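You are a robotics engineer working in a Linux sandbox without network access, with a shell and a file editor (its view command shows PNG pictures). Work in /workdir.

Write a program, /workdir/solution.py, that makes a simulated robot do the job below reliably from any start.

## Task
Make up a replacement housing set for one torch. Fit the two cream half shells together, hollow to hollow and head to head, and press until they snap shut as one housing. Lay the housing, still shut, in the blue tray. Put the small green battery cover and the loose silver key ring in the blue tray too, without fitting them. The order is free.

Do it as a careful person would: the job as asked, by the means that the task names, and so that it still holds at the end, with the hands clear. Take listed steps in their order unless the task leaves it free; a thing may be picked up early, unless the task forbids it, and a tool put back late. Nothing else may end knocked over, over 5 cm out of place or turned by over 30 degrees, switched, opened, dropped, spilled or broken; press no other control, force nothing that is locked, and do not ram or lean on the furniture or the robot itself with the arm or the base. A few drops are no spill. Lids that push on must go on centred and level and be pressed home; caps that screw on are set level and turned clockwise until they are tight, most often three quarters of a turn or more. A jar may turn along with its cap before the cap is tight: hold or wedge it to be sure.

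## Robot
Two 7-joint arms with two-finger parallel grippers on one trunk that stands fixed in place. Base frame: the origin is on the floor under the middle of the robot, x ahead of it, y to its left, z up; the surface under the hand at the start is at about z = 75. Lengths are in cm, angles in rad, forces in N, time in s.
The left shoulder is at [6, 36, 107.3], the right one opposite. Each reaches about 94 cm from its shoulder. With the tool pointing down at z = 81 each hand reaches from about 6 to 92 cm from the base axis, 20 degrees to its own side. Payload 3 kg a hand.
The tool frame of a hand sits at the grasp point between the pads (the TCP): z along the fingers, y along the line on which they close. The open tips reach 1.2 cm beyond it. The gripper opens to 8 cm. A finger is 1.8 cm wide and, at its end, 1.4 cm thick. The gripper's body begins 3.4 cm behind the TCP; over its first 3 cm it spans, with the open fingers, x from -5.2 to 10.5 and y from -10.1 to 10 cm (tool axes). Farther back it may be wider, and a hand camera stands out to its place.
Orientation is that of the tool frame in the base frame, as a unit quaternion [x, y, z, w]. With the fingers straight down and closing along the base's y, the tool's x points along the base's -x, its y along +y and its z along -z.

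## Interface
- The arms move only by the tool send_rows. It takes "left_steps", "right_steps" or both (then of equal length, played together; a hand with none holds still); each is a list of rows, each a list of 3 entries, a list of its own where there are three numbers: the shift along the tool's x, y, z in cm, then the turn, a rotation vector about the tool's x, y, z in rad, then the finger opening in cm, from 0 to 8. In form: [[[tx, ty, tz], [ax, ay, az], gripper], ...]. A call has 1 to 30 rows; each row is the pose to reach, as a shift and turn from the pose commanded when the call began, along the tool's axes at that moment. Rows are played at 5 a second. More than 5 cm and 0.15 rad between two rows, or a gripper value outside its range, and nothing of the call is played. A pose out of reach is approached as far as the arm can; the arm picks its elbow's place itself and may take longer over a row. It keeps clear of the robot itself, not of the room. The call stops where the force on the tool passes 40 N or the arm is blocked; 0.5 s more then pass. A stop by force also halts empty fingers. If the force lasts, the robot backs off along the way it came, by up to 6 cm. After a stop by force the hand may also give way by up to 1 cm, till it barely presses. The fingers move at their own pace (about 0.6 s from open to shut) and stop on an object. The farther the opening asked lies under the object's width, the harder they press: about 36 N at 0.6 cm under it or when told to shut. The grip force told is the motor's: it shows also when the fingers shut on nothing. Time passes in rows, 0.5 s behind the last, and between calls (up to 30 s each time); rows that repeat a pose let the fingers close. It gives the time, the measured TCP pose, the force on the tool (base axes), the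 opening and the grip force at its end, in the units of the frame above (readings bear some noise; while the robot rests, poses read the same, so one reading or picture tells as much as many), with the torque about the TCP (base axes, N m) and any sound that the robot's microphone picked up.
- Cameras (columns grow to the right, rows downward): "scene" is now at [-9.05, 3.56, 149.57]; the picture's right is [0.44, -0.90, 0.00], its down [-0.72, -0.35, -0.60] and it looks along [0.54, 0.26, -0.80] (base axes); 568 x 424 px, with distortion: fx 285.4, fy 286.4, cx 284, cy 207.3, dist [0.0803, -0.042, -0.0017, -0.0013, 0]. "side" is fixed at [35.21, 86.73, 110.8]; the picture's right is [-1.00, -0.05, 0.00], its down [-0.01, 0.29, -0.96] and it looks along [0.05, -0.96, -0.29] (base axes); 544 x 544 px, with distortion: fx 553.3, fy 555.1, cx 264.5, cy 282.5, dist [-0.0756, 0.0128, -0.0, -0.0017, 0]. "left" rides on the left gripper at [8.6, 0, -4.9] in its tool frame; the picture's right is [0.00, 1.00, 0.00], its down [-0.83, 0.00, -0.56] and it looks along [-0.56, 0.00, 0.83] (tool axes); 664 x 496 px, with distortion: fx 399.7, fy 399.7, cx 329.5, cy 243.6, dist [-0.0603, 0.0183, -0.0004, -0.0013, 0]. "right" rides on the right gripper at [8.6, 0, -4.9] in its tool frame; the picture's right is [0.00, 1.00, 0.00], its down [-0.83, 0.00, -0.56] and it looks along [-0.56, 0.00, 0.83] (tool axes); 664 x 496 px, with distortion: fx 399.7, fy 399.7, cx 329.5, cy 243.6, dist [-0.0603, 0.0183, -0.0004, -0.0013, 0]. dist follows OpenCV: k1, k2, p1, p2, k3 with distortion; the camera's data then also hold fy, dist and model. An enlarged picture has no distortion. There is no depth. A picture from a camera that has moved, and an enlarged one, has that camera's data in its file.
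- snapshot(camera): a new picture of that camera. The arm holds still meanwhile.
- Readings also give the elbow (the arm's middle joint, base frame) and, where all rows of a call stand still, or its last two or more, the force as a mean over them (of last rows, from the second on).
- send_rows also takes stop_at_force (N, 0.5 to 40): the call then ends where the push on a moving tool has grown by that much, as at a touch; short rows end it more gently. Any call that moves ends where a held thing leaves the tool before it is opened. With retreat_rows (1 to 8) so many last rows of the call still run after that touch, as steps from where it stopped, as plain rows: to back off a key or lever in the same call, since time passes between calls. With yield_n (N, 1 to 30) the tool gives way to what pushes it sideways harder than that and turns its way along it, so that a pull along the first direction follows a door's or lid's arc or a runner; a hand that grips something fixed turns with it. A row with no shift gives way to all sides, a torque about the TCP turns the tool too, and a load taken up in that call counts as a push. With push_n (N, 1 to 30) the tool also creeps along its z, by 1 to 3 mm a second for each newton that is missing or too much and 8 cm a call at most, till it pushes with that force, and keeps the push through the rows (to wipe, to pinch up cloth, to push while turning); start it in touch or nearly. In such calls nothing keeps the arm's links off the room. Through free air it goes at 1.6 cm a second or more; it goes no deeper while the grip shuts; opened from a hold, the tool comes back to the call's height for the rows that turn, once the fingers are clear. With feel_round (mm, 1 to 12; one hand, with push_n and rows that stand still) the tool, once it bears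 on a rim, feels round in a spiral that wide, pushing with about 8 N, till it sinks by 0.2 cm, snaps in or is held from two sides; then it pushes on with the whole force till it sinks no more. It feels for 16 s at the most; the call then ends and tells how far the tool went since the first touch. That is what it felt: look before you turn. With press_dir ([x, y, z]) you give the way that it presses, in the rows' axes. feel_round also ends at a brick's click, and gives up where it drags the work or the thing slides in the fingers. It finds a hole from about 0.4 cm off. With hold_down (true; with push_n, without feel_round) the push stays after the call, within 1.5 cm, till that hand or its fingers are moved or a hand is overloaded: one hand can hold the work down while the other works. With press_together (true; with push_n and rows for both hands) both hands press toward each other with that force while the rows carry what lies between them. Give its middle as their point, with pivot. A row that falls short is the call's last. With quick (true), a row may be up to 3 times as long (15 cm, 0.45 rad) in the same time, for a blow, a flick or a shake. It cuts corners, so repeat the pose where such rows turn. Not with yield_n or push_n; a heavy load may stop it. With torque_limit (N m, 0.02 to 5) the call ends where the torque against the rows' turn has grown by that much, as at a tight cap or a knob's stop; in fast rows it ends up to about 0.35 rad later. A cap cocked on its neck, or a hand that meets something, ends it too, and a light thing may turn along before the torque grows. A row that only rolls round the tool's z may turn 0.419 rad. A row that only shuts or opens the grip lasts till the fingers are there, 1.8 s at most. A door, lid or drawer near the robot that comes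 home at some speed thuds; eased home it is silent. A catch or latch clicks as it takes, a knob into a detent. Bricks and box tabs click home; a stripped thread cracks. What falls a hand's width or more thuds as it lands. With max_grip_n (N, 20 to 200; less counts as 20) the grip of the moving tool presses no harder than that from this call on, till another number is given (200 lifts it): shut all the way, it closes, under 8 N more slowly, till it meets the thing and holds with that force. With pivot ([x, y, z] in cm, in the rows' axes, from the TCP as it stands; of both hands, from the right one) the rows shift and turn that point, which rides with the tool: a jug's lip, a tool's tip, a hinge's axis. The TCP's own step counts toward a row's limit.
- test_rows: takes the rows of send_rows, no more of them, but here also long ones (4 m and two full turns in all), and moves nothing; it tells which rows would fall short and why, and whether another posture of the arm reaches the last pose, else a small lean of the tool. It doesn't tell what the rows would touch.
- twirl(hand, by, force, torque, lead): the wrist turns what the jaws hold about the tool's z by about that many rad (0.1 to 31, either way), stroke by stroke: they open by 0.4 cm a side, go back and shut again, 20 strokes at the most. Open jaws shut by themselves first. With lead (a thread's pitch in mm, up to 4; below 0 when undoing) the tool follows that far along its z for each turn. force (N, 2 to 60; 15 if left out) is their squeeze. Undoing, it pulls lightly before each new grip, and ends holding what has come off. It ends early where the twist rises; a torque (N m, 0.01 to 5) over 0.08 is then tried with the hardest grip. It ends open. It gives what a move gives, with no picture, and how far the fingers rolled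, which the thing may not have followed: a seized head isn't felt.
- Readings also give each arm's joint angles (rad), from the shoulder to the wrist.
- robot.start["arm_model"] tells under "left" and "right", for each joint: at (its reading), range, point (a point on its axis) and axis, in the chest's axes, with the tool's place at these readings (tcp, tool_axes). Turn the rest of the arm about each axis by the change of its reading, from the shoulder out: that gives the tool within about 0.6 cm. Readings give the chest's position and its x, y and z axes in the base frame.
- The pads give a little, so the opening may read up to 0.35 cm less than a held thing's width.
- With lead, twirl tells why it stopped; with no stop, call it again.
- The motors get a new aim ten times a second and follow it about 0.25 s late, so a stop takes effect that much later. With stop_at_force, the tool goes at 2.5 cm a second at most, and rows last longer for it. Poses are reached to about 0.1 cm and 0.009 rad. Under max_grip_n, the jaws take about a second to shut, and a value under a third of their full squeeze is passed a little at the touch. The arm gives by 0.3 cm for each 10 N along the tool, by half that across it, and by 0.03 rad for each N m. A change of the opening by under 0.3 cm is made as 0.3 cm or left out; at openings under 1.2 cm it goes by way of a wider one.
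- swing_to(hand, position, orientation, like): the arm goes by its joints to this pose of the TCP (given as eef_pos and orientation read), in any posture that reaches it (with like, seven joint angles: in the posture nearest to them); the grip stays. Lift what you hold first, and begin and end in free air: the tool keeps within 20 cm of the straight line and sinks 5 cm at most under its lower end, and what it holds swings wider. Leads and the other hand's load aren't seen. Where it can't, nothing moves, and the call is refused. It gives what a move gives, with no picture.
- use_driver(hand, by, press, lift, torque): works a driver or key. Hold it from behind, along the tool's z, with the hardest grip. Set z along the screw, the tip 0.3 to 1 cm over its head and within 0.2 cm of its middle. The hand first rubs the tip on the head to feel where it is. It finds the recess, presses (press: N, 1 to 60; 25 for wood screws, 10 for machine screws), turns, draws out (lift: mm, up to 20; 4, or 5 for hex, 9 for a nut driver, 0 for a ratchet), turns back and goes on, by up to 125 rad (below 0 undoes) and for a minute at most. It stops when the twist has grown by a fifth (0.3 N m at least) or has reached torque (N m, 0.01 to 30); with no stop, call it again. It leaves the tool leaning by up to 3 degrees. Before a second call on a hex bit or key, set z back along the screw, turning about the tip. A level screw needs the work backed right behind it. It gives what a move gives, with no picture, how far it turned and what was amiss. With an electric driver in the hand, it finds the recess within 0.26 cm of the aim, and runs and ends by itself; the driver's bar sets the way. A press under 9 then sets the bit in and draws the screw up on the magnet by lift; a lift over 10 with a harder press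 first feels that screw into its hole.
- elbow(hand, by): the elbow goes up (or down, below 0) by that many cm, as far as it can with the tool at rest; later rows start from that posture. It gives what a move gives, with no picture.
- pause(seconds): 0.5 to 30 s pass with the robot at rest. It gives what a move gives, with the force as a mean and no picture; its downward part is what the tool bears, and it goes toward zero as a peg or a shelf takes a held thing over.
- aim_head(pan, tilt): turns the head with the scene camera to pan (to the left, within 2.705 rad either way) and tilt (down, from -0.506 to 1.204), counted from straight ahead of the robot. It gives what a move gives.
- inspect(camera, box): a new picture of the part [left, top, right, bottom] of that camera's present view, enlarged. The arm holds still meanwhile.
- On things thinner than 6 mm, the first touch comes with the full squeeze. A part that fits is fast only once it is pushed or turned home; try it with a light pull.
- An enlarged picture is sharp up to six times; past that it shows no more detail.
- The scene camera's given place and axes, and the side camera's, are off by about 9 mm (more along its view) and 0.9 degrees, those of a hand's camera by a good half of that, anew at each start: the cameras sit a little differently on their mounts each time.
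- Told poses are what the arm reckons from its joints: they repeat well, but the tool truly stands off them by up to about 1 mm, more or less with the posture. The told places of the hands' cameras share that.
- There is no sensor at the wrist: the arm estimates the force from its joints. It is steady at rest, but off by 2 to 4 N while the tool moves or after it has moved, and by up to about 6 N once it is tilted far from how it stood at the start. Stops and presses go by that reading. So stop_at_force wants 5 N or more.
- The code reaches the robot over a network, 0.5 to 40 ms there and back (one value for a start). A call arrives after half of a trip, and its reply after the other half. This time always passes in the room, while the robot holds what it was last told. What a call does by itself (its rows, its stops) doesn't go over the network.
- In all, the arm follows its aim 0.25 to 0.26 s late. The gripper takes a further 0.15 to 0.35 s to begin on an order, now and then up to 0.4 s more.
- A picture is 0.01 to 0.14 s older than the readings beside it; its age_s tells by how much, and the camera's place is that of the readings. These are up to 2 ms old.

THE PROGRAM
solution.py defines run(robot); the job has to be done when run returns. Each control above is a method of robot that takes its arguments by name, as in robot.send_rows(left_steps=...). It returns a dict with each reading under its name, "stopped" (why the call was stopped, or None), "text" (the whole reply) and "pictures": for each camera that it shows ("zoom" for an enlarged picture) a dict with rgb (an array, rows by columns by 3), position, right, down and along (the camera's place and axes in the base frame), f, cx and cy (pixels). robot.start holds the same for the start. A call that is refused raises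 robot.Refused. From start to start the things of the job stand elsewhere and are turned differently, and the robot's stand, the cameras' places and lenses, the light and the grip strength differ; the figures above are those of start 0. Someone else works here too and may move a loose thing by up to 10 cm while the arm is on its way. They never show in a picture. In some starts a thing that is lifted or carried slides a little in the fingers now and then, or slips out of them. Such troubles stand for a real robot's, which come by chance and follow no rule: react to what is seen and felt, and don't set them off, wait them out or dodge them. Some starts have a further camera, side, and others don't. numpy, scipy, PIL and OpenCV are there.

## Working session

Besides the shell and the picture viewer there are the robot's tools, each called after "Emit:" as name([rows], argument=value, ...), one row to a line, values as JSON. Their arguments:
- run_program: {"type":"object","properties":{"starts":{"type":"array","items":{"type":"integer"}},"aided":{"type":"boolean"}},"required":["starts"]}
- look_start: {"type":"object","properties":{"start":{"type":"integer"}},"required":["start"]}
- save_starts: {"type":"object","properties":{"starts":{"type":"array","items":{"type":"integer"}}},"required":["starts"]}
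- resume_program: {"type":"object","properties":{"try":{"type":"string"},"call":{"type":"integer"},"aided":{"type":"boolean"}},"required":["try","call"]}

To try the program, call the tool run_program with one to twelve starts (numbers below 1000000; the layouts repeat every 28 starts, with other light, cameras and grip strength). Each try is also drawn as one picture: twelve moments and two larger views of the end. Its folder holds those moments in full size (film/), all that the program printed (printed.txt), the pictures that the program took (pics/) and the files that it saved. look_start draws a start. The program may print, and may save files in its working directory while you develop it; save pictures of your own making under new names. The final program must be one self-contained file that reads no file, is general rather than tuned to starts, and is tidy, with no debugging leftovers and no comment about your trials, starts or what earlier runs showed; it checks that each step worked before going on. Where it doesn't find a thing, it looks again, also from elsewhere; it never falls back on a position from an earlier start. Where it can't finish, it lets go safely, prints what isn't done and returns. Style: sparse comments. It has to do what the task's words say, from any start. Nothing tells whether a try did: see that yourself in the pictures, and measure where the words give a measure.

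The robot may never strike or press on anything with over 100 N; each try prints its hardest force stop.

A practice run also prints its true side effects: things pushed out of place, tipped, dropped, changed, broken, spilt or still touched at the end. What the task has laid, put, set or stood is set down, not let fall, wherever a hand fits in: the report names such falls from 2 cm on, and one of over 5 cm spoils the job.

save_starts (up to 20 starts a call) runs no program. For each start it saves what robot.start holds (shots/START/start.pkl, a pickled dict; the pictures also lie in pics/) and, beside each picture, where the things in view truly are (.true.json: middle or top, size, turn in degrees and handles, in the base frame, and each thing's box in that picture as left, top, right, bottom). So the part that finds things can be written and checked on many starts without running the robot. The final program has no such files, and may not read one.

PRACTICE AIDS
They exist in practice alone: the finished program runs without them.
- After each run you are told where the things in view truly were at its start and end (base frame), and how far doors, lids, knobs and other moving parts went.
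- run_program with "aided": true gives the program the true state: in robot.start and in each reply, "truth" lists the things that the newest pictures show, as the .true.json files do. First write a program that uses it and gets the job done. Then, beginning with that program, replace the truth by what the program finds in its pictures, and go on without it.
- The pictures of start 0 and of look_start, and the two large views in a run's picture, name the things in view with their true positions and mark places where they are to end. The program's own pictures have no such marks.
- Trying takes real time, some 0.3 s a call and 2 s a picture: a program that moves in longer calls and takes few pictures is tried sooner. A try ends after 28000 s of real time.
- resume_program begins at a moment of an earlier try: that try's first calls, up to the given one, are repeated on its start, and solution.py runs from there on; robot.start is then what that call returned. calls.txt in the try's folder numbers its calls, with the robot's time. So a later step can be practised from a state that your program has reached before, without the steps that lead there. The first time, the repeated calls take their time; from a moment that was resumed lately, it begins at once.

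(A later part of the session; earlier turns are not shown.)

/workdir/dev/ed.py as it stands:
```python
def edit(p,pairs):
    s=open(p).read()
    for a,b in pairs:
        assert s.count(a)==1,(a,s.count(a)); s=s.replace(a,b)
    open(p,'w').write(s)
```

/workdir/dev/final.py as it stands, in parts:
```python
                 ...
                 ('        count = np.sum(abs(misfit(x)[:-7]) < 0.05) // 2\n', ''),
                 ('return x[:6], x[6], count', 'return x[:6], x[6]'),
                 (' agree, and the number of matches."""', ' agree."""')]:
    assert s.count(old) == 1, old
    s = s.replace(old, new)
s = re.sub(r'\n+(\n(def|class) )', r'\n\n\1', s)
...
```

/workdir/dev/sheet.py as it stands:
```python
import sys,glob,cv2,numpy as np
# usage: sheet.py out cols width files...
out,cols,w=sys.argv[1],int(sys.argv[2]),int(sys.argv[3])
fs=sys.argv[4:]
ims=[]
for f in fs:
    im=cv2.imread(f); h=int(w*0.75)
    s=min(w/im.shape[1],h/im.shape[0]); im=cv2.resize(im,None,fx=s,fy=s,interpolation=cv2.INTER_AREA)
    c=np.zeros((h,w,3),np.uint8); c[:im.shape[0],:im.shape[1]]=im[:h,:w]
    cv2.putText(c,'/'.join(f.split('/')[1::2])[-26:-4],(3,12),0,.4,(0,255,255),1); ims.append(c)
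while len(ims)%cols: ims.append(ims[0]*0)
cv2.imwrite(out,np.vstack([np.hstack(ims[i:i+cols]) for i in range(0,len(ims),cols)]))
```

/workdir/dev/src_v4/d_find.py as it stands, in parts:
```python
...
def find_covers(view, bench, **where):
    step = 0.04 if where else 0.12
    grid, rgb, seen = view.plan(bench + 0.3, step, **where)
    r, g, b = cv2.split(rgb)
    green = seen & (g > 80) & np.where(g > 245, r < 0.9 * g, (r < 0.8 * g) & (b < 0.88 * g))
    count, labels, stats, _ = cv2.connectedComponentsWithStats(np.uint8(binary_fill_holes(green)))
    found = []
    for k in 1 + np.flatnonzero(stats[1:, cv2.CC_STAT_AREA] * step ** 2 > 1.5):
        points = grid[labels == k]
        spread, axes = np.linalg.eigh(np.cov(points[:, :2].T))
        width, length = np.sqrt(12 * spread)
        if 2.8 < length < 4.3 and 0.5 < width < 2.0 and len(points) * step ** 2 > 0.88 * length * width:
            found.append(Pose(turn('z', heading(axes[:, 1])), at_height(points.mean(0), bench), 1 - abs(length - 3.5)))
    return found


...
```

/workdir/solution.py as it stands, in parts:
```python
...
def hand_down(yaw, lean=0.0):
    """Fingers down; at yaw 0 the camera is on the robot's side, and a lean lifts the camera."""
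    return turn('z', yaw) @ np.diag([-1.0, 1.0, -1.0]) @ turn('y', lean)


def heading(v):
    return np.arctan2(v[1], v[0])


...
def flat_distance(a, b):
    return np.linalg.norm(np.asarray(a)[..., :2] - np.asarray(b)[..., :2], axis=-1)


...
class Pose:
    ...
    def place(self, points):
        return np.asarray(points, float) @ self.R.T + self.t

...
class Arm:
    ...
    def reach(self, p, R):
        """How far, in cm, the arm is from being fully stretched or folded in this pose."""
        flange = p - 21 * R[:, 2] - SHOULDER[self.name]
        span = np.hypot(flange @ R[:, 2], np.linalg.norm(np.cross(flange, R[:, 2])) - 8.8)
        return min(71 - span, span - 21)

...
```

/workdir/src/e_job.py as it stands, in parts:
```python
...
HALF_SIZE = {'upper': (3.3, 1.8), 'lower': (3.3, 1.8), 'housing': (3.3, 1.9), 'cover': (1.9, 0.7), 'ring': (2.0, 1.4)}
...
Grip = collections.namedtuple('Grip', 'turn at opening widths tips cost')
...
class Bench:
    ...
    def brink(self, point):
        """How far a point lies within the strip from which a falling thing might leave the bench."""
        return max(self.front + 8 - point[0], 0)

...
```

```bash
cd /workdir && awk 'length>120{print FNR": "$0}' solution.py; grep -n "OVERHEAD" -r src dev/hooks.py
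```

```text
781: # turn: of the closing line from the thing's y; at: point in the thing's x and y; tips: height over the floor, or a preload.
786:     'housing': [Grip(np.pi / 2, (-0.03, -0.15), 7.8, (5.9, 6.6), 0.7, 0), Grip(0, (-0.7, 0.15), 4.6, (2.2, 3.5), 0.4, 2),
788:     'cover': [Grip(0, (x, 0), gap, (0.8, 1.5), -0.15, 2 * abs(x) + 2.8 - gap) for x in (0, -1, 1) for gap in (2.8, 1.9)],
842:         return [pose.place(filled * [*HALF_SIZE[name], 0]) for name, pose in self.places.items() if name not in (*but, 'tray')]
882:                 risk += 0.3 * self.brink(q) + 0.2 * sum(max(3.5 - flat_distance(points, q).min(), 0) for points in below)
935:                 if all(flat_distance(pose.t, lead.t) > 2.0 for lead in leads) and self.arm.reach(pose.t, hand_down(0)) > -5:
1040:             leads = [lead for lead in self.leads[kind] if name not in self.handled or flat_distance(lead.t, last.t) < 25]
1372:         return max((Pose(hand_down(heading(tray.R[:, 0]) + yaw), tray.place([x, y, 0])) for x, y, yaw in spots), key=worth)
src/a_model.py:17:OVERHEAD = 0.597  # lean of the tool that points its camera straight down
```

```bash
cd /workdir && python3 - <<'E'
from dev.ed import edit
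edit('src/a_model.py',[("OVERHEAD = 0.597  # lean of the tool that points its camera straight down\n","")])
edit('src/d_find.py',[("count, labels, stats, _ = cv2.connectedComponentsWithStats","_, labels, stats, _ = cv2.connectedComponentsWithStats")])
edit('src/e_job.py',[
("# turn: of the closing line from the thing's y; at: point in the thing's x and y; tips: height over the floor, or a preload.",
 "# turn: of the closing line from the thing's y; at: in the thing's x and y; tips: height over the floor, or a preload."),
("""    'housing': [Grip(np.pi / 2, (-0.03, -0.15), 7.8, (5.9, 6.6), 0.7, 0), Grip(0, (-0.7, 0.15), 4.6, (2.2, 3.5), 0.4, 2),
                Grip(0, (2.0, -0.15), 3.6, (1.8, 3), 0.4, 3)],
    'cover': [Grip(0, (x, 0), gap, (0.8, 1.5), -0.15, 2 * abs(x) + 2.8 - gap) for x in (0, -1, 1) for gap in (2.8, 1.9)],
""","""    'housing': [Grip(np.pi / 2, (-0.03, -0.15), 7.8, (5.9, 6.6), 0.7, 0),
                Grip(0, (-0.7, 0.15), 4.6, (2.2, 3.5), 0.4, 2), Grip(0, (2.0, -0.15), 3.6, (1.8, 3), 0.4, 3)],
    'cover': [Grip(0, (x, 0), gap, (0.8, 1.5), -0.15, 2 * abs(x) + 2.8 - gap)
              for x in (0, -1, 1) for gap in (2.8, 1.9)],
"""),
("""        return [pose.place(filled * [*HALF_SIZE[name], 0]) for name, pose in self.places.items() if name not in (*but, 'tray')]
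""","""        return [pose.place(filled * [*HALF_SIZE[name], 0])
                for name, pose in self.places.items() if name not in (*but, 'tray')]
"""),
("""                risk += 0.3 * self.brink(q) + 0.2 * sum(max(3.5 - flat_distance(points, q).min(), 0) for points in below)
""","""                over_things = sum(max(3.5 - flat_distance(points, q).min(), 0) for points in below)
                risk += 0.3 * self.brink(q) + 0.2 * over_things
"""),
("""                if all(flat_distance(pose.t, lead.t) > 2.0 for lead in leads) and self.arm.reach(pose.t, hand_down(0)) > -5:
""","""                new = all(flat_distance(pose.t, lead.t) > 2.0 for lead in leads)
                if new and self.arm.reach(pose.t, hand_down(0)) > -5:
"""),
("""            leads = [lead for lead in self.leads[kind] if name not in self.handled or flat_distance(lead.t, last.t) < 25]
""","""            leads = [lead for lead in self.leads[kind]
                     if name not in self.handled or flat_distance(lead.t, last.t) < 25]
"""),
("""        return max((Pose(hand_down(heading(tray.R[:, 0]) + yaw), tray.place([x, y, 0])) for x, y, yaw in spots), key=worth)
""","""        poses = (Pose(hand_down(heading(tray.R[:, 0]) + yaw), tray.place([x, y, 0])) for x, y, yaw in spots)
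        return max(poses, key=worth)
""")])
edit('dev/final.py',[("""                 ('return x[:6], x[6], count', 'return x[:6], x[6]'),
""","""                 ('return x[:6], x[6], count', 'return x[:6], x[6]'),
                 ("        self.force = np.array(reply[self.name + '_force'], float)\\n", ''),
""")])
E
python3 dev/final.py && python3 -m py_compile solution.py && awk 'length>120{print FNR": "$0}' solution.py; grep -n "\.force\b" solution.py; md5sum solution.py; cp solution.py dev/final_v3.py; cat dev/rev.py
```

```text
be27f3dd1f424ea9b5ee66ce66d93492  solution.py
import sys,glob,os,re
run=sys.argv[1]
rs=sorted(glob.glob(f'runs/{run}_start*'))
for r in rs:
    if os.path.exists(r+'/log.txt'):
        L=open(r+'/log.txt').read().splitlines()
        print(r[9:],'presses',sum(l.startswith('   touch') for l in L),'drags',[l.split()[1] for l in L if l.startswith('drag')],[l.split()[0] for l in L if 'heard' in l and l.startswith('   ')],[l for l in L if l.startswith('left')][0][5:])
os.system('python3 dev/sheet.py dev/m.png 4 330 '+' '.join(sorted(glob.glob(r+'/pics/*_right.png'))[-1] for r in rs))
```

Emit:
run_program(starts=[222,223,224,225,226,227,228,229,230,231,232,233])

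```text
start 222: the program ran to its end; ended at 207 s after 123 calls; force stops 0; side effects: none; picture: runs/050_start222/film.png
truly, at the start (base frame, cm): lower shell middle [37.1, -14.8, 75.7], turned 50.0 degrees; blue parts tray top [40.7, 23.9, 75.3], turned -65.0 degrees; battery cover middle [61.4, -8.0, 75.2], turned 14.0 degrees; blue parts tray middle [40.7, 23.9, 77.0], turned -65.0 degrees; key ring middle [58.7, -21.6, 75.1], turned 88.0 degrees; press lever middle [68.9, 26.2, 100.2], turned to -0.0 degrees (shut 0.0, open 100.0); press ram middle [74.0, 22.0, 91.0], slid to -0.0 (shut 0.0, open 5.2); screw jar middle [61.0, 41.0, 78.0], turned 90.0 degrees; light module middle [73.1, -26.9, 75.5], turned -96.0 degrees; mating upper half middle [52.8, -3.0, 75.7], turned 90.0 degrees; light module middle [73.4, -21.1, 75.7], turned -131.0 degrees; torch button middle [68.0, 36.3, 76.4], slid to -0.0 (shut 0.0, open 0.1); light module middle [77.3, -25.5, 75.7], turned 59.0 degrees; light module middle [76.6, -22.7, 75.7], turned -106.0 degrees; light module middle [77.0, -30.9, 75.5], turned -80.0 degrees; steel parts dish middle [45.0, 47.0, 76.7], turned 90.0 degrees
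truly, at the end (base frame, cm): lower shell middle [39.5, 26.3, 76.1], turned -155.0 degrees; blue parts tray top [40.7, 24.0, 75.3], turned -65.0 degrees; battery cover middle [39.2, 20.1, 75.6], turned 114.0 degrees; blue parts tray middle [40.7, 24.0, 77.0], turned -65.0 degrees; key ring middle [44.5, 22.4, 75.5], turned 130.0 degrees; mating upper half middle [39.7, 25.9, 77.2], turned -155.0 degrees; steel parts dish middle [45.0, 47.0, 76.7], turned 90.0 degrees; press lever middle [68.9, 26.2, 100.2], turned to -0.0 degrees (shut 0.0, open 100.0); screw jar middle [61.0, 41.0, 78.0], turned 90.0 degrees; press ram middle [74.0, 22.0, 91.0], slid to -0.0 (shut 0.0, open 5.2); torch button middle [68.0, 36.3, 76.4], slid to -0.0 (shut 0.0, open 0.1); torch middle [69.0, 37.0, 76.2], turned 159.0 degrees; pliers middle [44.9, 58.8, 75.8], turned -180.0 degrees
truly, parts that move: press lever turns from 0 (shut) to 100 (open) degrees: -0 at the start, -0 to -0 on the way, -0 at the end; press ram slides from 0 (shut) to 52 (open) mm: -0 at the start, -0 to -0 on the way, -0 at the end; torch button slides from 0 (shut) to 1 (open) mm: -0 at the start, -0 to -0 on the way, -0 at the end; module switch slides from 0 (shut) to 0 (open) mm: -0 at the start, -0 to -0 on the way, -0 at the end; tester power slider slides from 0 (shut) to 10 (open) mm: 0 at the start, 0 to 0 on the way, 0 at the end
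Trying again: the ring is not held

start 223: the program ran to its end; ended at 322 s after 200 calls; force stops 1, the hardest at 54 N; side effects: none; picture: runs/050_start223/film.png
truly, at the start (base frame, cm): lower shell middle [34.1, -19.3, 75.7], turned -72.0 degrees; blue parts tray top [51.7, 25.1, 75.3], turned 7.0 degrees; battery cover middle [64.0, -1.9, 75.2], turned 43.0 degrees; blue parts tray middle [51.7, 25.1, 77.0], turned 7.0 degrees; key ring middle [57.9, -28.6, 75.1], turned -125.0 degrees; press lever middle [68.9, 31.2, 100.2], turned to -0.0 degrees (shut 0.0, open 100.0); press ram middle [74.0, 27.0, 91.0], slid to -0.0 (shut 0.0, open 5.2); torch button middle [68.0, 41.3, 76.4], slid to -0.0 (shut 0.0, open 0.1); screw jar middle [61.0, 46.0, 78.0], turned 90.0 degrees; torch middle [69.0, 42.0, 76.2], turned 159.0 degrees; mating upper half middle [52.8, 2.0, 75.7], turned 90.0 degrees; light module middle [73.1, -21.9, 75.5], turned -96.0 degrees; steel parts dish middle [45.0, 52.0, 76.7], turned 90.0 degrees; light module middle [73.4, -16.1, 75.7], turned -131.0 degrees; light module middle [77.3, -20.5, 75.7], turned 59.0 degrees; light module middle [77.0, -25.9, 75.5], turned -80.0 degrees
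truly, at the end (base frame, cm): lower shell middle [50.4, 22.8, 76.1], turned -83.0 degrees; blue parts tray top [51.7, 25.3, 75.3], turned 7.0 degrees; battery cover middle [48.2, 29.8, 75.6], turned 7.0 degrees; blue parts tray middle [51.7, 25.3, 77.0], turned 7.0 degrees; key ring middle [55.1, 21.3, 75.7], turned -136.0 degrees; mating upper half middle [50.8, 22.9, 77.2], turned -83.0 degrees; press ram middle [74.0, 27.0, 91.0], slid to -0.0 (shut 0.0, open 5.2); press lever middle [68.9, 31.2, 100.2], turned to -0.0 degrees (shut 0.0, open 100.0); torch button middle [68.0, 41.3, 76.4], slid to -0.0 (shut 0.0, open 0.1); screw jar middle [61.0, 46.0, 78.0], turned 90.0 degrees; torch middle [69.0, 42.0, 76.2], turned 159.0 degrees; steel parts dish middle [45.0, 52.0, 76.7], turned 90.0 degrees; light tester middle [91.0, 42.0, 78.1], turned 90.0 degrees; pliers middle [44.9, 63.8, 75.8], turned -180.0 degrees; kitchen scale middle [71.0, 59.0, 75.9], turned 90.0 degrees; red reject tray middle [96.0, 27.0, 76.7], turned 90.0 degrees
truly, parts that move: press lever turns from 0 (shut) to 100 (open) degrees: -0 at the start, -0 to -0 on the way, -0 at the end; press ram slides from 0 (shut) to 52 (open) mm: -0 at the start, -0 to -0 on the way, -0 at the end; torch button slides from 0 (shut) to 1 (open) mm: -0 at the start, -0 to -0 on the way, -0 at the end
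Trying again: stopped in row 9 (right hand): the held thing left the tool; the commanded pose is now the measured one
Trying again: stopped in row 3 (right hand): the held thing left the tool; the commanded pose is now the measured one
Trying again: stopped in row 12 (right hand): the held thing left the tool; the commanded pose is now the measured one

start 224: the program ran to its end; ended at 174 s after 105 calls; force stops 0; side effects: none; picture: runs/050_start224/film.png
truly, at the start (base frame, cm): lower shell middle [42.2, -9.7, 75.7], turned 148.0 degrees; blue parts tray top [37.8, 18.3, 75.3], turned -134.0 degrees; battery cover middle [59.9, -0.7, 75.2], turned -172.0 degrees; blue parts tray middle [37.8, 18.3, 77.0], turned -134.0 degrees; key ring middle [55.2, -6.7, 75.1], turned 157.0 degrees; press lever middle [63.9, 31.2, 100.2], turned to -0.0 degrees (shut 0.0, open 100.0); press ram middle [69.0, 27.0, 91.0], slid to -0.0 (shut 0.0, open 5.2); light module middle [68.1, -21.9, 75.5], turned -96.0 degrees; light module middle [68.4, -16.1, 75.7], turned -131.0 degrees; light module middle [72.3, -20.5, 75.7], turned 59.0 degrees; light module middle [71.6, -17.7, 75.7], turned -106.0 degrees; light module middle [72.0, -25.9, 75.5], turned -80.0 degrees; light module middle [76.5, -22.5, 75.7], turned -95.0 degrees; light module middle [76.3, -18.7, 75.7], turned -144.0 degrees; torch middle [67.8, -40.2, 76.2], turned 64.0 degrees; light module middle [78.0, -16.3, 75.8], turned -68.0 degrees
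truly, at the end (base frame, cm): lower shell middle [41.1, 18.8, 76.1], turned 136.0 degrees; blue parts tray top [37.8, 18.3, 75.3], turned -134.0 degrees; battery cover middle [34.3, 19.2, 75.6], turned -134.0 degrees; blue parts tray middle [37.8, 18.3, 77.0], turned -134.0 degrees; key ring middle [37.9, 14.2, 75.5], turned 100.0 degrees; mating upper half middle [40.8, 18.5, 77.2], turned 136.0 degrees; press lever middle [63.9, 31.2, 100.2], turned to -0.0 degrees (shut 0.0, open 100.0); press ram middle [69.0, 27.0, 91.0], slid to -0.0 (shut 0.0, open 5.2); steel parts dish middle [40.0, 52.0, 76.7], turned 90.0 degrees; screw jar middle [56.0, 46.0, 78.0], turned 90.0 degrees; torch button middle [63.0, 41.3, 76.4], slid to -0.0 (shut 0.0, open 0.1); torch middle [64.0, 42.0, 76.2], turned 159.0 degrees; pliers middle [39.9, 63.8, 75.8], turned -180.0 degrees
truly, parts that move: press lever turns from 0 (shut) to 100 (open) degrees: -0 at the start, -0 to -0 on the way, -0 at the end; press ram slides from 0 (shut) to 52 (open) mm: -0 at the start, -0 to -0 on the way, -0 at the end; torch button slides from 0 (shut) to 1 (open) mm: -0 at the start, -0 to -0 on the way, -0 at the end; module switch slides from 0 (shut) to 0 (open) mm: -0 at the start, -0 to -0 on the way, -0 at the end

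start 225: the program ran to its end; ended at 262 s after 148 calls; force stops 0; side effects: none; picture: runs/050_start225/film.png
truly, at the start (base frame, cm): lower shell middle [57.3, -21.2, 75.7], turned 10.0 degrees; blue parts tray top [44.5, 22.3, 75.3], turned 171.0 degrees; battery cover middle [72.6, -0.9, 75.2], turned -176.0 degrees; blue parts tray middle [44.5, 22.3, 77.0], turned 171.0 degrees; key ring middle [62.9, 2.2, 75.1], turned 80.0 degrees; press lever middle [73.9, 31.2, 100.2], turned to -0.0 degrees (shut 0.0, open 100.0); press ram middle [79.0, 27.0, 91.0], slid to -0.0 (shut 0.0, open 5.2); mating upper half middle [57.8, 2.0, 75.7], turned 90.0 degrees; screw jar middle [66.0, 46.0, 78.0], turned 90.0 degrees; light module middle [78.4, -16.1, 75.7], turned -131.0 degrees; steel parts dish middle [50.0, 52.0, 76.7], turned 90.0 degrees; torch button middle [73.0, 41.3, 76.4], slid to -0.0 (shut 0.0, open 0.1); light module middle [78.1, -21.9, 75.5], turned -96.0 degrees; torch middle [74.0, 42.0, 76.2], turned 159.0 degrees; light module middle [81.6, -17.7, 75.7], turned -106.0 degrees; light module middle [82.3, -20.5, 75.7], turned 59.0 degrees
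truly, at the end (base frame, cm): lower shell middle [48.3, 23.8, 76.1], turned 82.0 degrees; blue parts tray top [44.7, 22.2, 75.3], turned 172.0 degrees; battery cover middle [46.0, 17.2, 75.6], turned -99.0 degrees; blue parts tray middle [44.7, 22.2, 77.0], turned 172.0 degrees; key ring middle [43.4, 25.5, 75.5], turned -157.0 degrees; mating upper half middle [47.9, 23.8, 77.2], turned 82.0 degrees; press lever middle [73.9, 31.2, 100.2], turned to -0.0 degrees (shut 0.0, open 100.0); steel parts dish middle [50.0, 52.0, 76.7], turned 90.0 degrees; press ram middle [79.0, 27.0, 91.0], slid to -0.0 (shut 0.0, open 5.2); screw jar middle [66.0, 46.0, 78.0], turned 90.0 degrees; torch button middle [73.0, 41.3, 76.4], slid to -0.0 (shut 0.0, open 0.1); torch middle [74.0, 42.0, 76.2], turned 159.0 degrees; pliers middle [49.9, 63.8, 75.8], turned -180.0 degrees
truly, parts that move: press lever turns from 0 (shut) to 100 (open) degrees: -0 at the start, -0 to -0 on the way, -0 at the end; press ram slides from 0 (shut) to 52 (open) mm: -0 at the start, -0 to -0 on the way, -0 at the end; torch button slides from 0 (shut) to 1 (open) mm: -0 at the start, -0 to -0 on the way, -0 at the end; tuck box lid turns from 0 (shut) to 150 (open) degrees: -0 at the start, -0 to -0 on the way, -0 at the end; module switch slides from 0 (shut) to 0 (open) mm: -0 at the start, -0 to -0 on the way, -0 at the end
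Trying again: stopped in row 12 (right hand): the held thing left the tool; the commanded pose is now the measured one

start 226: the program ran to its end; ended at 192 s after 115 calls; force stops 0; side effects: none; picture: runs/050_start226/film.png
truly, at the start (base frame, cm): lower shell middle [34.5, 1.9, 75.7], turned -36.0 degrees; blue parts tray top [35.9, 26.6, 75.3], turned 40.0 degrees; battery cover middle [61.6, -22.3, 75.2], turned -140.0 degrees; blue parts tray middle [35.9, 26.6, 77.0], turned 40.0 degrees; key ring middle [60.6, -28.3, 75.1], turned -29.0 degrees; press lever middle [63.9, 26.2, 100.2], turned to -0.0 degrees (shut 0.0, open 100.0); press ram middle [69.0, 22.0, 91.0], slid to -0.0 (shut 0.0, open 5.2); mating upper half middle [47.8, -3.0, 75.7], turned 90.0 degrees; light module middle [68.1, -26.9, 75.5], turned -96.0 degrees; light module middle [68.4, -21.1, 75.7], turned -131.0 degrees; light module middle [72.3, -25.5, 75.7], turned 59.0 degrees; light module middle [72.0, -30.9, 75.5], turned -80.0 degrees; screw jar middle [56.0, 41.0, 78.0], turned 90.0 degrees; light module middle [71.6, -22.7, 75.7], turned -106.0 degrees; torch button middle [63.0, 36.3, 76.4], slid to -0.0 (shut 0.0, open 0.1); torch middle [67.8, -45.2, 76.2], turned 64.0 degrees
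truly, at the end (base frame, cm): lower shell middle [34.7, 22.9, 76.1], turned -49.0 degrees; blue parts tray top [35.9, 26.6, 75.3], turned 40.0 degrees; battery cover middle [36.0, 30.4, 75.6], turned -141.0 degrees; blue parts tray middle [35.9, 26.6, 77.0], turned 40.0 degrees; key ring middle [39.1, 25.4, 75.5], turned -88.0 degrees; mating upper half middle [35.0, 23.2, 77.2], turned -49.0 degrees; steel parts dish middle [40.0, 47.0, 76.7], turned 90.0 degrees; screw jar middle [56.0, 41.0, 78.0], turned 90.0 degrees; press lever middle [63.9, 26.2, 100.2], turned to -0.0 degrees (shut 0.0, open 100.0); torch button middle [63.0, 36.3, 76.4], slid to -0.0 (shut 0.0, open 0.1); torch middle [64.0, 37.0, 76.2], turned 159.0 degrees; press ram middle [69.0, 22.0, 91.0], slid to -0.0 (shut 0.0, open 5.2); pliers middle [39.9, 58.8, 75.8], turned -180.0 degrees; kitchen scale middle [66.0, 54.0, 75.9], turned 90.0 degrees
truly, parts that move: press lever turns from 0 (shut) to 100 (open) degrees: -0 at the start, -0 to -0 on the way, -0 at the end; press ram slides from 0 (shut) to 52 (open) mm: -0 at the start, -0 to -0 on the way, -0 at the end; torch button slides from 0 (shut) to 1 (open) mm: -0 at the start, -0 to -0 on the way, -0 at the end; module switch slides from 0 (shut) to 0 (open) mm: -0 at the start, -0 to -0 on the way, -0 at the end

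start 227: the program ran to its end; ended at 177 s after 109 calls; force stops 0; side effects: none; picture: runs/050_start227/film.png
truly, at the start (base frame, cm): lower shell middle [48.8, -24.6, 75.7], turned 133.0 degrees; blue parts tray top [43.7, 8.8, 75.3], turned -159.0 degrees; battery cover middle [64.1, -7.2, 75.2], turned -121.0 degrees; blue parts tray middle [43.7, 8.8, 77.0], turned -159.0 degrees; key ring middle [69.2, -8.4, 75.1], turned 42.0 degrees; press lever middle [73.9, 26.2, 100.2], turned to -0.0 degrees (shut 0.0, open 100.0); press ram middle [79.0, 22.0, 91.0], slid to -0.0 (shut 0.0, open 5.2); screw jar middle [66.0, 41.0, 78.0], turned 90.0 degrees; mating upper half middle [57.8, -3.0, 75.7], turned 90.0 degrees; steel parts dish middle [50.0, 47.0, 76.7], turned 90.0 degrees; torch button middle [73.0, 36.3, 76.4], slid to -0.0 (shut 0.0, open 0.1); torch middle [74.0, 37.0, 76.2], turned 159.0 degrees; light module middle [78.1, -26.9, 75.5], turned -96.0 degrees
truly, at the end (base frame, cm): lower shell middle [46.7, 7.8, 76.1], turned 112.0 degrees; blue parts tray top [43.7, 8.8, 75.3], turned -159.0 degrees; battery cover middle [43.7, 14.4, 75.6], turned -69.0 degrees; blue parts tray middle [43.7, 8.8, 77.0], turned -159.0 degrees; key ring middle [42.8, 4.4, 75.5], turned 72.0 degrees; mating upper half middle [46.3, 7.6, 77.2], turned 112.0 degrees; press lever middle [73.9, 26.2, 100.2], turned to -0.0 degrees (shut 0.0, open 100.0); press ram middle [79.0, 22.0, 91.0], slid to -0.0 (shut 0.0, open 5.2); screw jar middle [66.0, 41.0, 78.0], turned 90.0 degrees; steel parts dish middle [50.0, 47.0, 76.7], turned 90.0 degrees; torch button middle [73.0, 36.3, 76.4], slid to -0.0 (shut 0.0, open 0.1); pliers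 middle [49.9, 58.8, 75.8], turned -180.0 degrees; torch middle [74.0, 37.0, 76.2], turned 159.0 degrees
truly, parts that move: press lever turns from 0 (shut) to 100 (open) degrees: -0 at the start, -0 to -0 on the way, -0 at the end; press ram slides from 0 (shut) to 52 (open) mm: -0 at the start, -0 to -0 on the way, -0 at the end; torch button slides from 0 (shut) to 1 (open) mm: -0 at the start, -0 to -0 on the way, -0 at the end; module switch slides from 0 (shut) to 0 (open) mm: -0 at the start, -0 to -0 on the way, -0 at the end

start 228: the program ran to its end; ended at 179 s after 103 calls; force stops 0; side effects: none; picture: runs/050_start228/film.png
truly, at the start (base frame, cm): lower shell middle [32.5, -0.9, 75.7], turned -61.0 degrees; blue parts tray top [43.8, 13.5, 75.3], turned 98.0 degrees; battery cover middle [55.6, -13.2, 75.2], turned -49.0 degrees; blue parts tray middle [43.8, 13.5, 77.0], turned 98.0 degrees; key ring middle [54.3, -26.3, 75.1], turned -47.0 degrees; press lever middle [63.9, 26.2, 100.2], turned to -0.0 degrees (shut 0.0, open 100.0); press ram middle [69.0, 22.0, 91.0], slid to -0.0 (shut 0.0, open 5.2); light module middle [68.1, -26.9, 75.5], turned -96.0 degrees; light module middle [68.4, -21.1, 75.7], turned -131.0 degrees; light module middle [72.3, -25.5, 75.7], turned 59.0 degrees; light module middle [71.6, -22.7, 75.7], turned -106.0 degrees; light module middle [72.0, -30.9, 75.5], turned -80.0 degrees; light module middle [76.3, -23.7, 75.7], turned -144.0 degrees; light module middle [76.5, -27.5, 75.7], turned -95.0 degrees; light module middle [78.0, -21.3, 75.8], turned -68.0 degrees; light module middle [80.3, -28.3, 76.8], turned -43.0 degrees
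truly, at the end (base frame, cm): lower shell middle [43.3, 16.9, 76.1], turned 8.0 degrees; blue parts tray top [43.8, 13.5, 75.3], turned 98.0 degrees; battery cover middle [48.0, 11.3, 75.6], turned -83.0 degrees; blue parts tray middle [43.8, 13.5, 77.0], turned 98.0 degrees; key ring middle [42.2, 10.3, 75.5], turned -38.0 degrees; mating upper half middle [43.2, 17.4, 77.2], turned 8.0 degrees; press lever middle [63.9, 26.2, 100.2], turned to -0.0 degrees (shut 0.0, open 100.0); press ram middle [69.0, 22.0, 91.0], slid to -0.0 (shut 0.0, open 5.2); screw jar middle [56.0, 41.0, 78.0], turned 90.0 degrees; torch button middle [63.0, 36.3, 76.4], slid to -0.0 (shut 0.0, open 0.1); torch middle [64.0, 37.0, 76.2], turned 159.0 degrees; steel parts dish middle [40.0, 47.0, 76.7], turned 90.0 degrees; pliers middle [39.9, 58.8, 75.8], turned -180.0 degrees; light module middle [68.4, -21.1, 75.7], turned -131.0 degrees
truly, parts that move: press lever turns from 0 (shut) to 100 (open) degrees: -0 at the start, -0 to -0 on the way, -0 at the end; press ram slides from 0 (shut) to 52 (open) mm: -0 at the start, -0 to -0 on the way, -0 at the end; torch button slides from 0 (shut) to 1 (open) mm: -0 at the start, -0 to -0 on the way, -0 at the end; module switch slides from 0 (shut) to 0 (open) mm: -0 at the start, -0 to -0 on the way, -0 at the end

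start 229: the program ran to its end; ended at 185 s after 106 calls; force stops 0; side effects: none; picture: runs/050_start229/film.png
truly, at the start (base frame, cm): lower shell middle [42.5, -36.4, 75.7], turned 54.0 degrees; blue parts tray top [49.9, 16.7, 75.3], turned 41.0 degrees; battery cover middle [60.9, -8.8, 75.2], turned 75.0 degrees; blue parts tray middle [49.9, 16.7, 77.0], turned 41.0 degrees; key ring middle [64.2, -20.2, 75.1], turned -120.0 degrees; press lever middle [68.9, 26.2, 100.2], turned to -0.0 degrees (shut 0.0, open 100.0); press ram middle [74.0, 22.0, 91.0], slid to -0.0 (shut 0.0, open 5.2); mating upper half middle [52.8, -3.0, 75.7], turned 90.0 degrees; screw jar middle [61.0, 41.0, 78.0], turned 90.0 degrees; torch button middle [68.0, 36.3, 76.4], slid to -0.0 (shut 0.0, open 0.1); torch middle [69.0, 37.0, 76.2], turned 159.0 degrees; light module middle [73.1, -26.9, 75.5], turned -96.0 degrees; steel parts dish middle [45.0, 47.0, 76.7], turned 90.0 degrees; light module middle [73.4, -21.1, 75.7], turned -131.0 degrees; light module middle [77.3, -25.5, 75.7], turned 59.0 degrees; light module middle [77.0, -30.9, 75.5], turned -80.0 degrees
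truly, at the end (base frame, cm): lower shell middle [47.9, 13.9, 76.1], turned 131.0 degrees; blue parts tray top [49.9, 16.7, 75.3], turned 41.0 degrees; battery cover middle [47.3, 21.4, 75.6], turned 130.0 degrees; blue parts tray middle [49.9, 16.7, 77.0], turned 41.0 degrees; key ring middle [52.1, 17.4, 75.5], turned -99.0 degrees; mating upper half middle [47.6, 13.5, 77.2], turned 131.0 degrees; press lever middle [68.9, 26.2, 100.2], turned to -0.0 degrees (shut 0.0, open 100.0); press ram middle [74.0, 22.0, 91.0], slid to -0.0 (shut 0.0, open 5.2); screw jar middle [61.0, 41.0, 78.0], turned 90.0 degrees; torch button middle [68.0, 36.3, 76.4], slid to -0.0 (shut 0.0, open 0.1); torch middle [69.0, 37.0, 76.2], turned 159.0 degrees; steel parts dish middle [45.0, 47.0, 76.7], turned 90.0 degrees; pliers middle [44.9, 58.8, 75.8], turned -180.0 degrees; light tester middle [91.0, 37.0, 78.1], turned 90.0 degrees
truly, parts that move: press lever turns from 0 (shut) to 100 (open) degrees: -0 at the start, -0 to -0 on the way, -0 at the end; press ram slides from 0 (shut) to 52 (open) mm: -0 at the start, -0 to -0 on the way, -0 at the end; torch button slides from 0 (shut) to 1 (open) mm: -0 at the start, -0 to -0 on the way, -0 at the end; module switch slides from 0 (shut) to 0 (open) mm: -0 at the start, -0 to -0 on the way, -0 at the end

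start 230: the program ran to its end; ended at 214 s after 133 calls; force stops 0; side effects: none; picture: runs/050_start230/film.png
truly, at the start (base frame, cm): lower shell middle [41.9, -12.2, 75.7], turned 126.0 degrees; blue parts tray top [42.4, 28.4, 75.3], turned 98.0 degrees; battery cover middle [66.5, -7.4, 75.2], turned -137.0 degrees; blue parts tray middle [42.4, 28.4, 77.0], turned 98.0 degrees; key ring middle [61.3, -15.6, 75.1], turned 24.0 degrees; press lever middle [68.9, 26.2, 100.2], turned to -0.0 degrees (shut 0.0, open 100.0); press ram middle [74.0, 22.0, 91.0], slid to -0.0 (shut 0.0, open 5.2); screw jar middle [61.0, 41.0, 78.0], turned 90.0 degrees; torch button middle [68.0, 36.3, 76.4], slid to -0.0 (shut 0.0, open 0.1); torch middle [69.0, 37.0, 76.2], turned 159.0 degrees; steel parts dish middle [45.0, 47.0, 76.7], turned 90.0 degrees; light module middle [73.4, -21.1, 75.7], turned -131.0 degrees; light module middle [73.1, -26.9, 75.5], turned -96.0 degrees; light module middle [76.6, -22.7, 75.7], turned -106.0 degrees; light module middle [77.3, -25.5, 75.7], turned 59.0 degrees; light module middle [77.0, -30.9, 75.5], turned -80.0 degrees
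truly, at the end (base frame, cm): lower shell middle [44.6, 25.2, 76.1], turned -171.0 degrees; blue parts tray top [42.4, 28.5, 75.3], turned 98.0 degrees; battery cover middle [42.0, 31.6, 75.6], turned -83.0 degrees; blue parts tray middle [42.4, 28.5, 77.0], turned 98.0 degrees; key ring middle [37.2, 26.9, 75.5], turned 61.0 degrees; mating upper half middle [44.7, 24.8, 77.2], turned -171.0 degrees; steel parts dish middle [45.0, 47.0, 76.7], turned 90.0 degrees; screw jar middle [61.0, 41.0, 78.0], turned 90.0 degrees; press lever middle [68.9, 26.2, 100.2], turned to -0.0 degrees (shut 0.0, open 100.0); torch button middle [68.0, 36.3, 76.4], slid to -0.0 (shut 0.0, open 0.1); torch middle [69.0, 37.0, 76.2], turned 159.0 degrees; press ram middle [74.0, 22.0, 91.0], slid to -0.0 (shut 0.0, open 5.2); pliers middle [44.9, 58.8, 75.8], turned -180.0 degrees; kitchen scale middle [71.0, 54.0, 75.9], turned 90.0 degrees
truly, parts that move: press lever turns from 0 (shut) to 100 (open) degrees: -0 at the start, -0 to -0 on the way, -0 at the end; press ram slides from 0 (shut) to 52 (open) mm: -0 at the start, -0 to -0 on the way, -0 at the end; torch button slides from 0 (shut) to 1 (open) mm: -0 at the start, -0 to -0 on the way, -0 at the end; tester power slider slides from 0 (shut) to 10 (open) mm: 0 at the start, 0 to 0 on the way, 0 at the end; module switch slides from 0 (shut) to 0 (open) mm: -0 at the start, -0 to -0 on the way, -0 at the end
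Trying again: stopped in row 3 (right hand): the held thing left the tool; the commanded pose is now the measured one
Trying again: stopped in row 4 (right hand): the held thing left the tool; the commanded pose is now the measured one

start 231: the program ran to its end; ended at 179 s after 103 calls; force stops 0; side effects: none; picture: runs/050_start231/film.png
truly, at the start (base frame, cm): lower shell middle [47.9, -11.0, 75.7], turned 13.0 degrees; blue parts tray top [47.0, 16.1, 75.3], turned 135.0 degrees; battery cover middle [69.2, -9.3, 75.2], turned -138.0 degrees; blue parts tray middle [47.0, 16.1, 77.0], turned 135.0 degrees; key ring middle [68.1, -22.5, 75.1], turned -165.0 degrees; press lever middle [73.9, 21.2, 100.2], turned to -0.0 degrees (shut 0.0, open 100.0); press ram middle [79.0, 17.0, 91.0], slid to -0.0 (shut 0.0, open 5.2); light module middle [78.1, -32.0, 75.5], turned -96.0 degrees; light module middle [78.4, -26.1, 75.7], turned -131.0 degrees; light module middle [82.0, -35.9, 75.5], turned -80.0 degrees; light module middle [82.3, -30.5, 75.7], turned 59.0 degrees; torch middle [77.8, -50.2, 76.2], turned 64.0 degrees; screw jar middle [66.0, 36.0, 78.0], turned 90.0 degrees; light module middle [81.6, -27.7, 75.7], turned -106.0 degrees; mating upper half middle [57.8, -8.0, 75.7], turned 90.0 degrees; torch middle [74.0, 32.0, 76.2], turned 159.0 degrees
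truly, at the end (base frame, cm): lower shell middle [44.1, 17.9, 76.1], turned 45.0 degrees; blue parts tray top [47.1, 16.1, 75.3], turned 135.0 degrees; battery cover middle [52.0, 18.5, 75.6], turned -136.0 degrees; blue parts tray middle [47.1, 16.1, 77.0], turned 135.0 degrees; key ring middle [46.6, 12.1, 75.5], turned 16.0 degrees; mating upper half middle [43.8, 18.2, 77.2], turned 45.0 degrees; press lever middle [73.9, 21.2, 100.2], turned to -0.0 degrees (shut 0.0, open 100.0); steel parts dish middle [50.0, 42.0, 76.7], turned 90.0 degrees; screw jar middle [66.0, 36.0, 78.0], turned 90.0 degrees; press ram middle [79.0, 17.0, 91.0], slid to -0.0 (shut 0.0, open 5.2); torch middle [74.0, 32.0, 76.2], turned 159.0 degrees; pliers middle [49.9, 53.8, 75.8], turned 180.0 degrees
truly, parts that move: press lever turns from 0 (shut) to 100 (open) degrees: -0 at the start, -0 to -0 on the way, -0 at the end; press ram slides from 0 (shut) to 52 (open) mm: -0 at the start, -0 to -0 on the way, -0 at the end; torch button slides from 0 (shut) to 1 (open) mm: -0 at the start, -0 to -0 on the way, -0 at the end; tester power slider slides from 0 (shut) to 10 (open) mm: 0 at the start, 0 to 0 on the way, 0 at the end; module switch slides from 0 (shut) to 0 (open) mm: -0 at the start, -0 to -0 on the way, -0 at the end

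start 232: the program ran to its end; ended at 242 s after 148 calls; force stops 0; side effects: none; picture: runs/050_start232/film.png
truly, at the start (base frame, cm): lower shell middle [34.9, -20.2, 75.7], turned 59.0 degrees; blue parts tray top [40.5, 24.1, 75.3], turned 76.0 degrees; battery cover middle [64.9, -10.0, 75.2], turned -140.0 degrees; blue parts tray middle [40.5, 24.1, 77.0], turned 76.0 degrees; key ring middle [64.0, -23.2, 75.1], turned 138.0 degrees; press lever middle [68.9, 21.2, 100.2], turned to -0.0 degrees (shut 0.0, open 100.0); press ram middle [74.0, 17.0, 91.0], slid to -0.0 (shut 0.0, open 5.2); light module middle [73.4, -26.1, 75.7], turned -131.0 degrees; light module middle [73.1, -31.9, 75.5], turned -96.0 degrees; light module middle [76.6, -27.7, 75.7], turned -106.0 degrees; light module middle [77.3, -30.5, 75.7], turned 59.0 degrees; light module middle [77.0, -35.9, 75.5], turned -80.0 degrees; light module middle [81.3, -28.7, 75.7], turned -144.0 degrees; light module middle [81.5, -32.5, 75.7], turned -95.0 degrees; light module middle [83.0, -26.3, 75.8], turned -68.0 degrees; mating upper half middle [52.8, -8.0, 75.7], turned 90.0 degrees
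truly, at the end (base frame, cm): lower shell middle [41.8, 21.3, 76.1], turned -14.0 degrees; blue parts tray top [40.6, 24.1, 75.3], turned 76.0 degrees; battery cover middle [45.1, 26.2, 75.6], turned -105.0 degrees; blue parts tray middle [40.6, 24.1, 77.0], turned 76.0 degrees; key ring middle [39.3, 27.5, 75.6], turned 88.0 degrees; mating upper half middle [41.9, 21.8, 77.2], turned -14.0 degrees; steel parts dish middle [45.0, 42.0, 76.7], turned 90.0 degrees; screw jar middle [61.0, 36.0, 78.0], turned 90.0 degrees; press lever middle [68.9, 21.2, 100.2], turned to -0.0 degrees (shut 0.0, open 100.0); torch middle [69.0, 32.0, 76.2], turned 159.0 degrees; press ram middle [74.0, 17.0, 91.0], slid to -0.0 (shut 0.0, open 5.2); pliers middle [44.9, 53.8, 75.8], turned -180.0 degrees; kitchen scale middle [71.0, 49.0, 75.9], turned 90.0 degrees
truly, parts that move: press lever turns from 0 (shut) to 100 (open) degrees: -0 at the start, -0 to -0 on the way, -0 at the end; press ram slides from 0 (shut) to 52 (open) mm: -0 at the start, -0 to -0 on the way, -0 at the end; torch button slides from 0 (shut) to 1 (open) mm: -0 at the start, -0 to -0 on the way, -0 at the end; module switch slides from 0 (shut) to 0 (open) mm: -0 at the start, -0 to -0 on the way, -0 at the end; tester power slider slides from 0 (shut) to 10 (open) mm: 0 at the start, 0 to 0 on the way, 0 at the end; kitchen scale tare button slides from 0 (shut) to 2 (open) mm: -0 at the start, -0 to -0 on the way, -0 at the end
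Trying again: stopped in row 10 (right hand): the held thing left the tool; the commanded pose is now the measured one

start 233: the program ran to its end; ended at 208 s after 128 calls; force stops 0; side effects: none; picture: runs/050_start233/film.png
truly, at the start (base frame, cm): lower shell middle [54.8, 8.6, 75.7], turned -2.0 degrees; blue parts tray top [40.5, 28.4, 75.3], turned -102.0 degrees; battery cover middle [59.8, -5.0, 75.2], turned -128.0 degrees; blue parts tray middle [40.5, 28.4, 77.0], turned -102.0 degrees; key ring middle [67.1, -12.3, 75.1], turned 108.0 degrees; press lever middle [68.9, 26.2, 100.2], turned to -0.0 degrees (shut 0.0, open 100.0); press ram middle [74.0, 22.0, 91.0], slid to -0.0 (shut 0.0, open 5.2); light module middle [73.4, -21.1, 75.7], turned -131.0 degrees; light module middle [76.6, -22.7, 75.7], turned -106.0 degrees; light module middle [73.1, -27.0, 75.5], turned -96.0 degrees; light module middle [77.3, -25.5, 75.7], turned 59.0 degrees; light module middle [83.0, -21.3, 75.8], turned -68.0 degrees; light module middle [84.8, -15.3, 75.5], turned 100.0 degrees; mating upper half middle [52.8, -3.0, 75.7], turned 90.0 degrees; light module middle [81.3, -23.7, 75.7], turned -144.0 degrees; light module middle [86.0, -18.5, 75.7], turned -11.0 degrees
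truly, at the end (base frame, cm): lower shell middle [42.1, 25.6, 76.1], turned -12.0 degrees; blue parts tray top [40.5, 28.4, 75.3], turned -102.0 degrees; battery cover middle [45.2, 30.5, 75.6], turned -101.0 degrees; blue parts tray middle [40.5, 28.4, 77.0], turned -102.0 degrees; key ring middle [39.5, 32.2, 75.5], turned 133.0 degrees; mating upper half middle [42.2, 26.0, 77.2], turned -12.0 degrees; steel parts dish middle [45.0, 47.0, 76.7], turned 90.0 degrees; screw jar middle [61.0, 41.0, 78.0], turned 90.0 degrees; press lever middle [68.9, 26.2, 100.2], turned to -0.0 degrees (shut 0.0, open 100.0); torch middle [69.0, 37.0, 76.2], turned 159.0 degrees; press ram middle [74.0, 22.0, 91.0], slid to -0.0 (shut 0.0, open 5.2); pliers middle [44.9, 58.8, 75.8], turned 180.0 degrees; kitchen scale middle [71.0, 54.0, 75.9], turned 90.0 degrees
truly, parts that move: press lever turns from 0 (shut) to 100 (open) degrees: -0 at the start, -0 to -0 on the way, -0 at the end; press ram slides from 0 (shut) to 52 (open) mm: -0 at the start, -0 to -0 on the way, -0 at the end; torch button slides from 0 (shut) to 1 (open) mm: -0 at the start, -0 to -0 on the way, -0 at the end; tester power slider slides from 0 (shut) to 10 (open) mm: 0 at the start, 0 to 0 on the way, 0 at the end; module switch slides from 0 (shut) to 0 (open) mm: -0 at the start, -0 to -0 on the way, -0 at the end
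Trying again: stopped in row 7 (right hand): the held thing left the tool; the commanded pose is now the measured one
```

```bash
cd /workdir && python3 dev/rev.py 050; ls runs/050_start223; cat runs/050_start223/calls.txt | cut -c1-200 | sed -n 1,210p | grep -n -i -B3 -A3 "force\b.*stop\|limit\|passed" | head -60; cat runs/050_start2*/printed.txt
```

```text
calls.txt
film
film.png
pics
printed.txt
solution.py
Trying again: the ring is not held
Trying again: stopped in row 9 (right hand): the held thing left the tool; the commanded pose is now the measured one
Trying again: stopped in row 3 (right hand): the held thing left the tool; the commanded pose is now the measured one
Trying again: stopped in row 12 (right hand): the held thing left the tool; the commanded pose is now the measured one
Trying again: stopped in row 12 (right hand): the held thing left the tool; the commanded pose is now the measured one
Trying again: stopped in row 3 (right hand): the held thing left the tool; the commanded pose is now the measured one
Trying again: stopped in row 4 (right hand): the held thing left the tool; the commanded pose is now the measured one
Trying again: stopped in row 10 (right hand): the held thing left the tool; the commanded pose is now the measured one
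Trying again: stopped in row 7 (right hand): the held thing left the tool; the commanded pose is now the measured one
```

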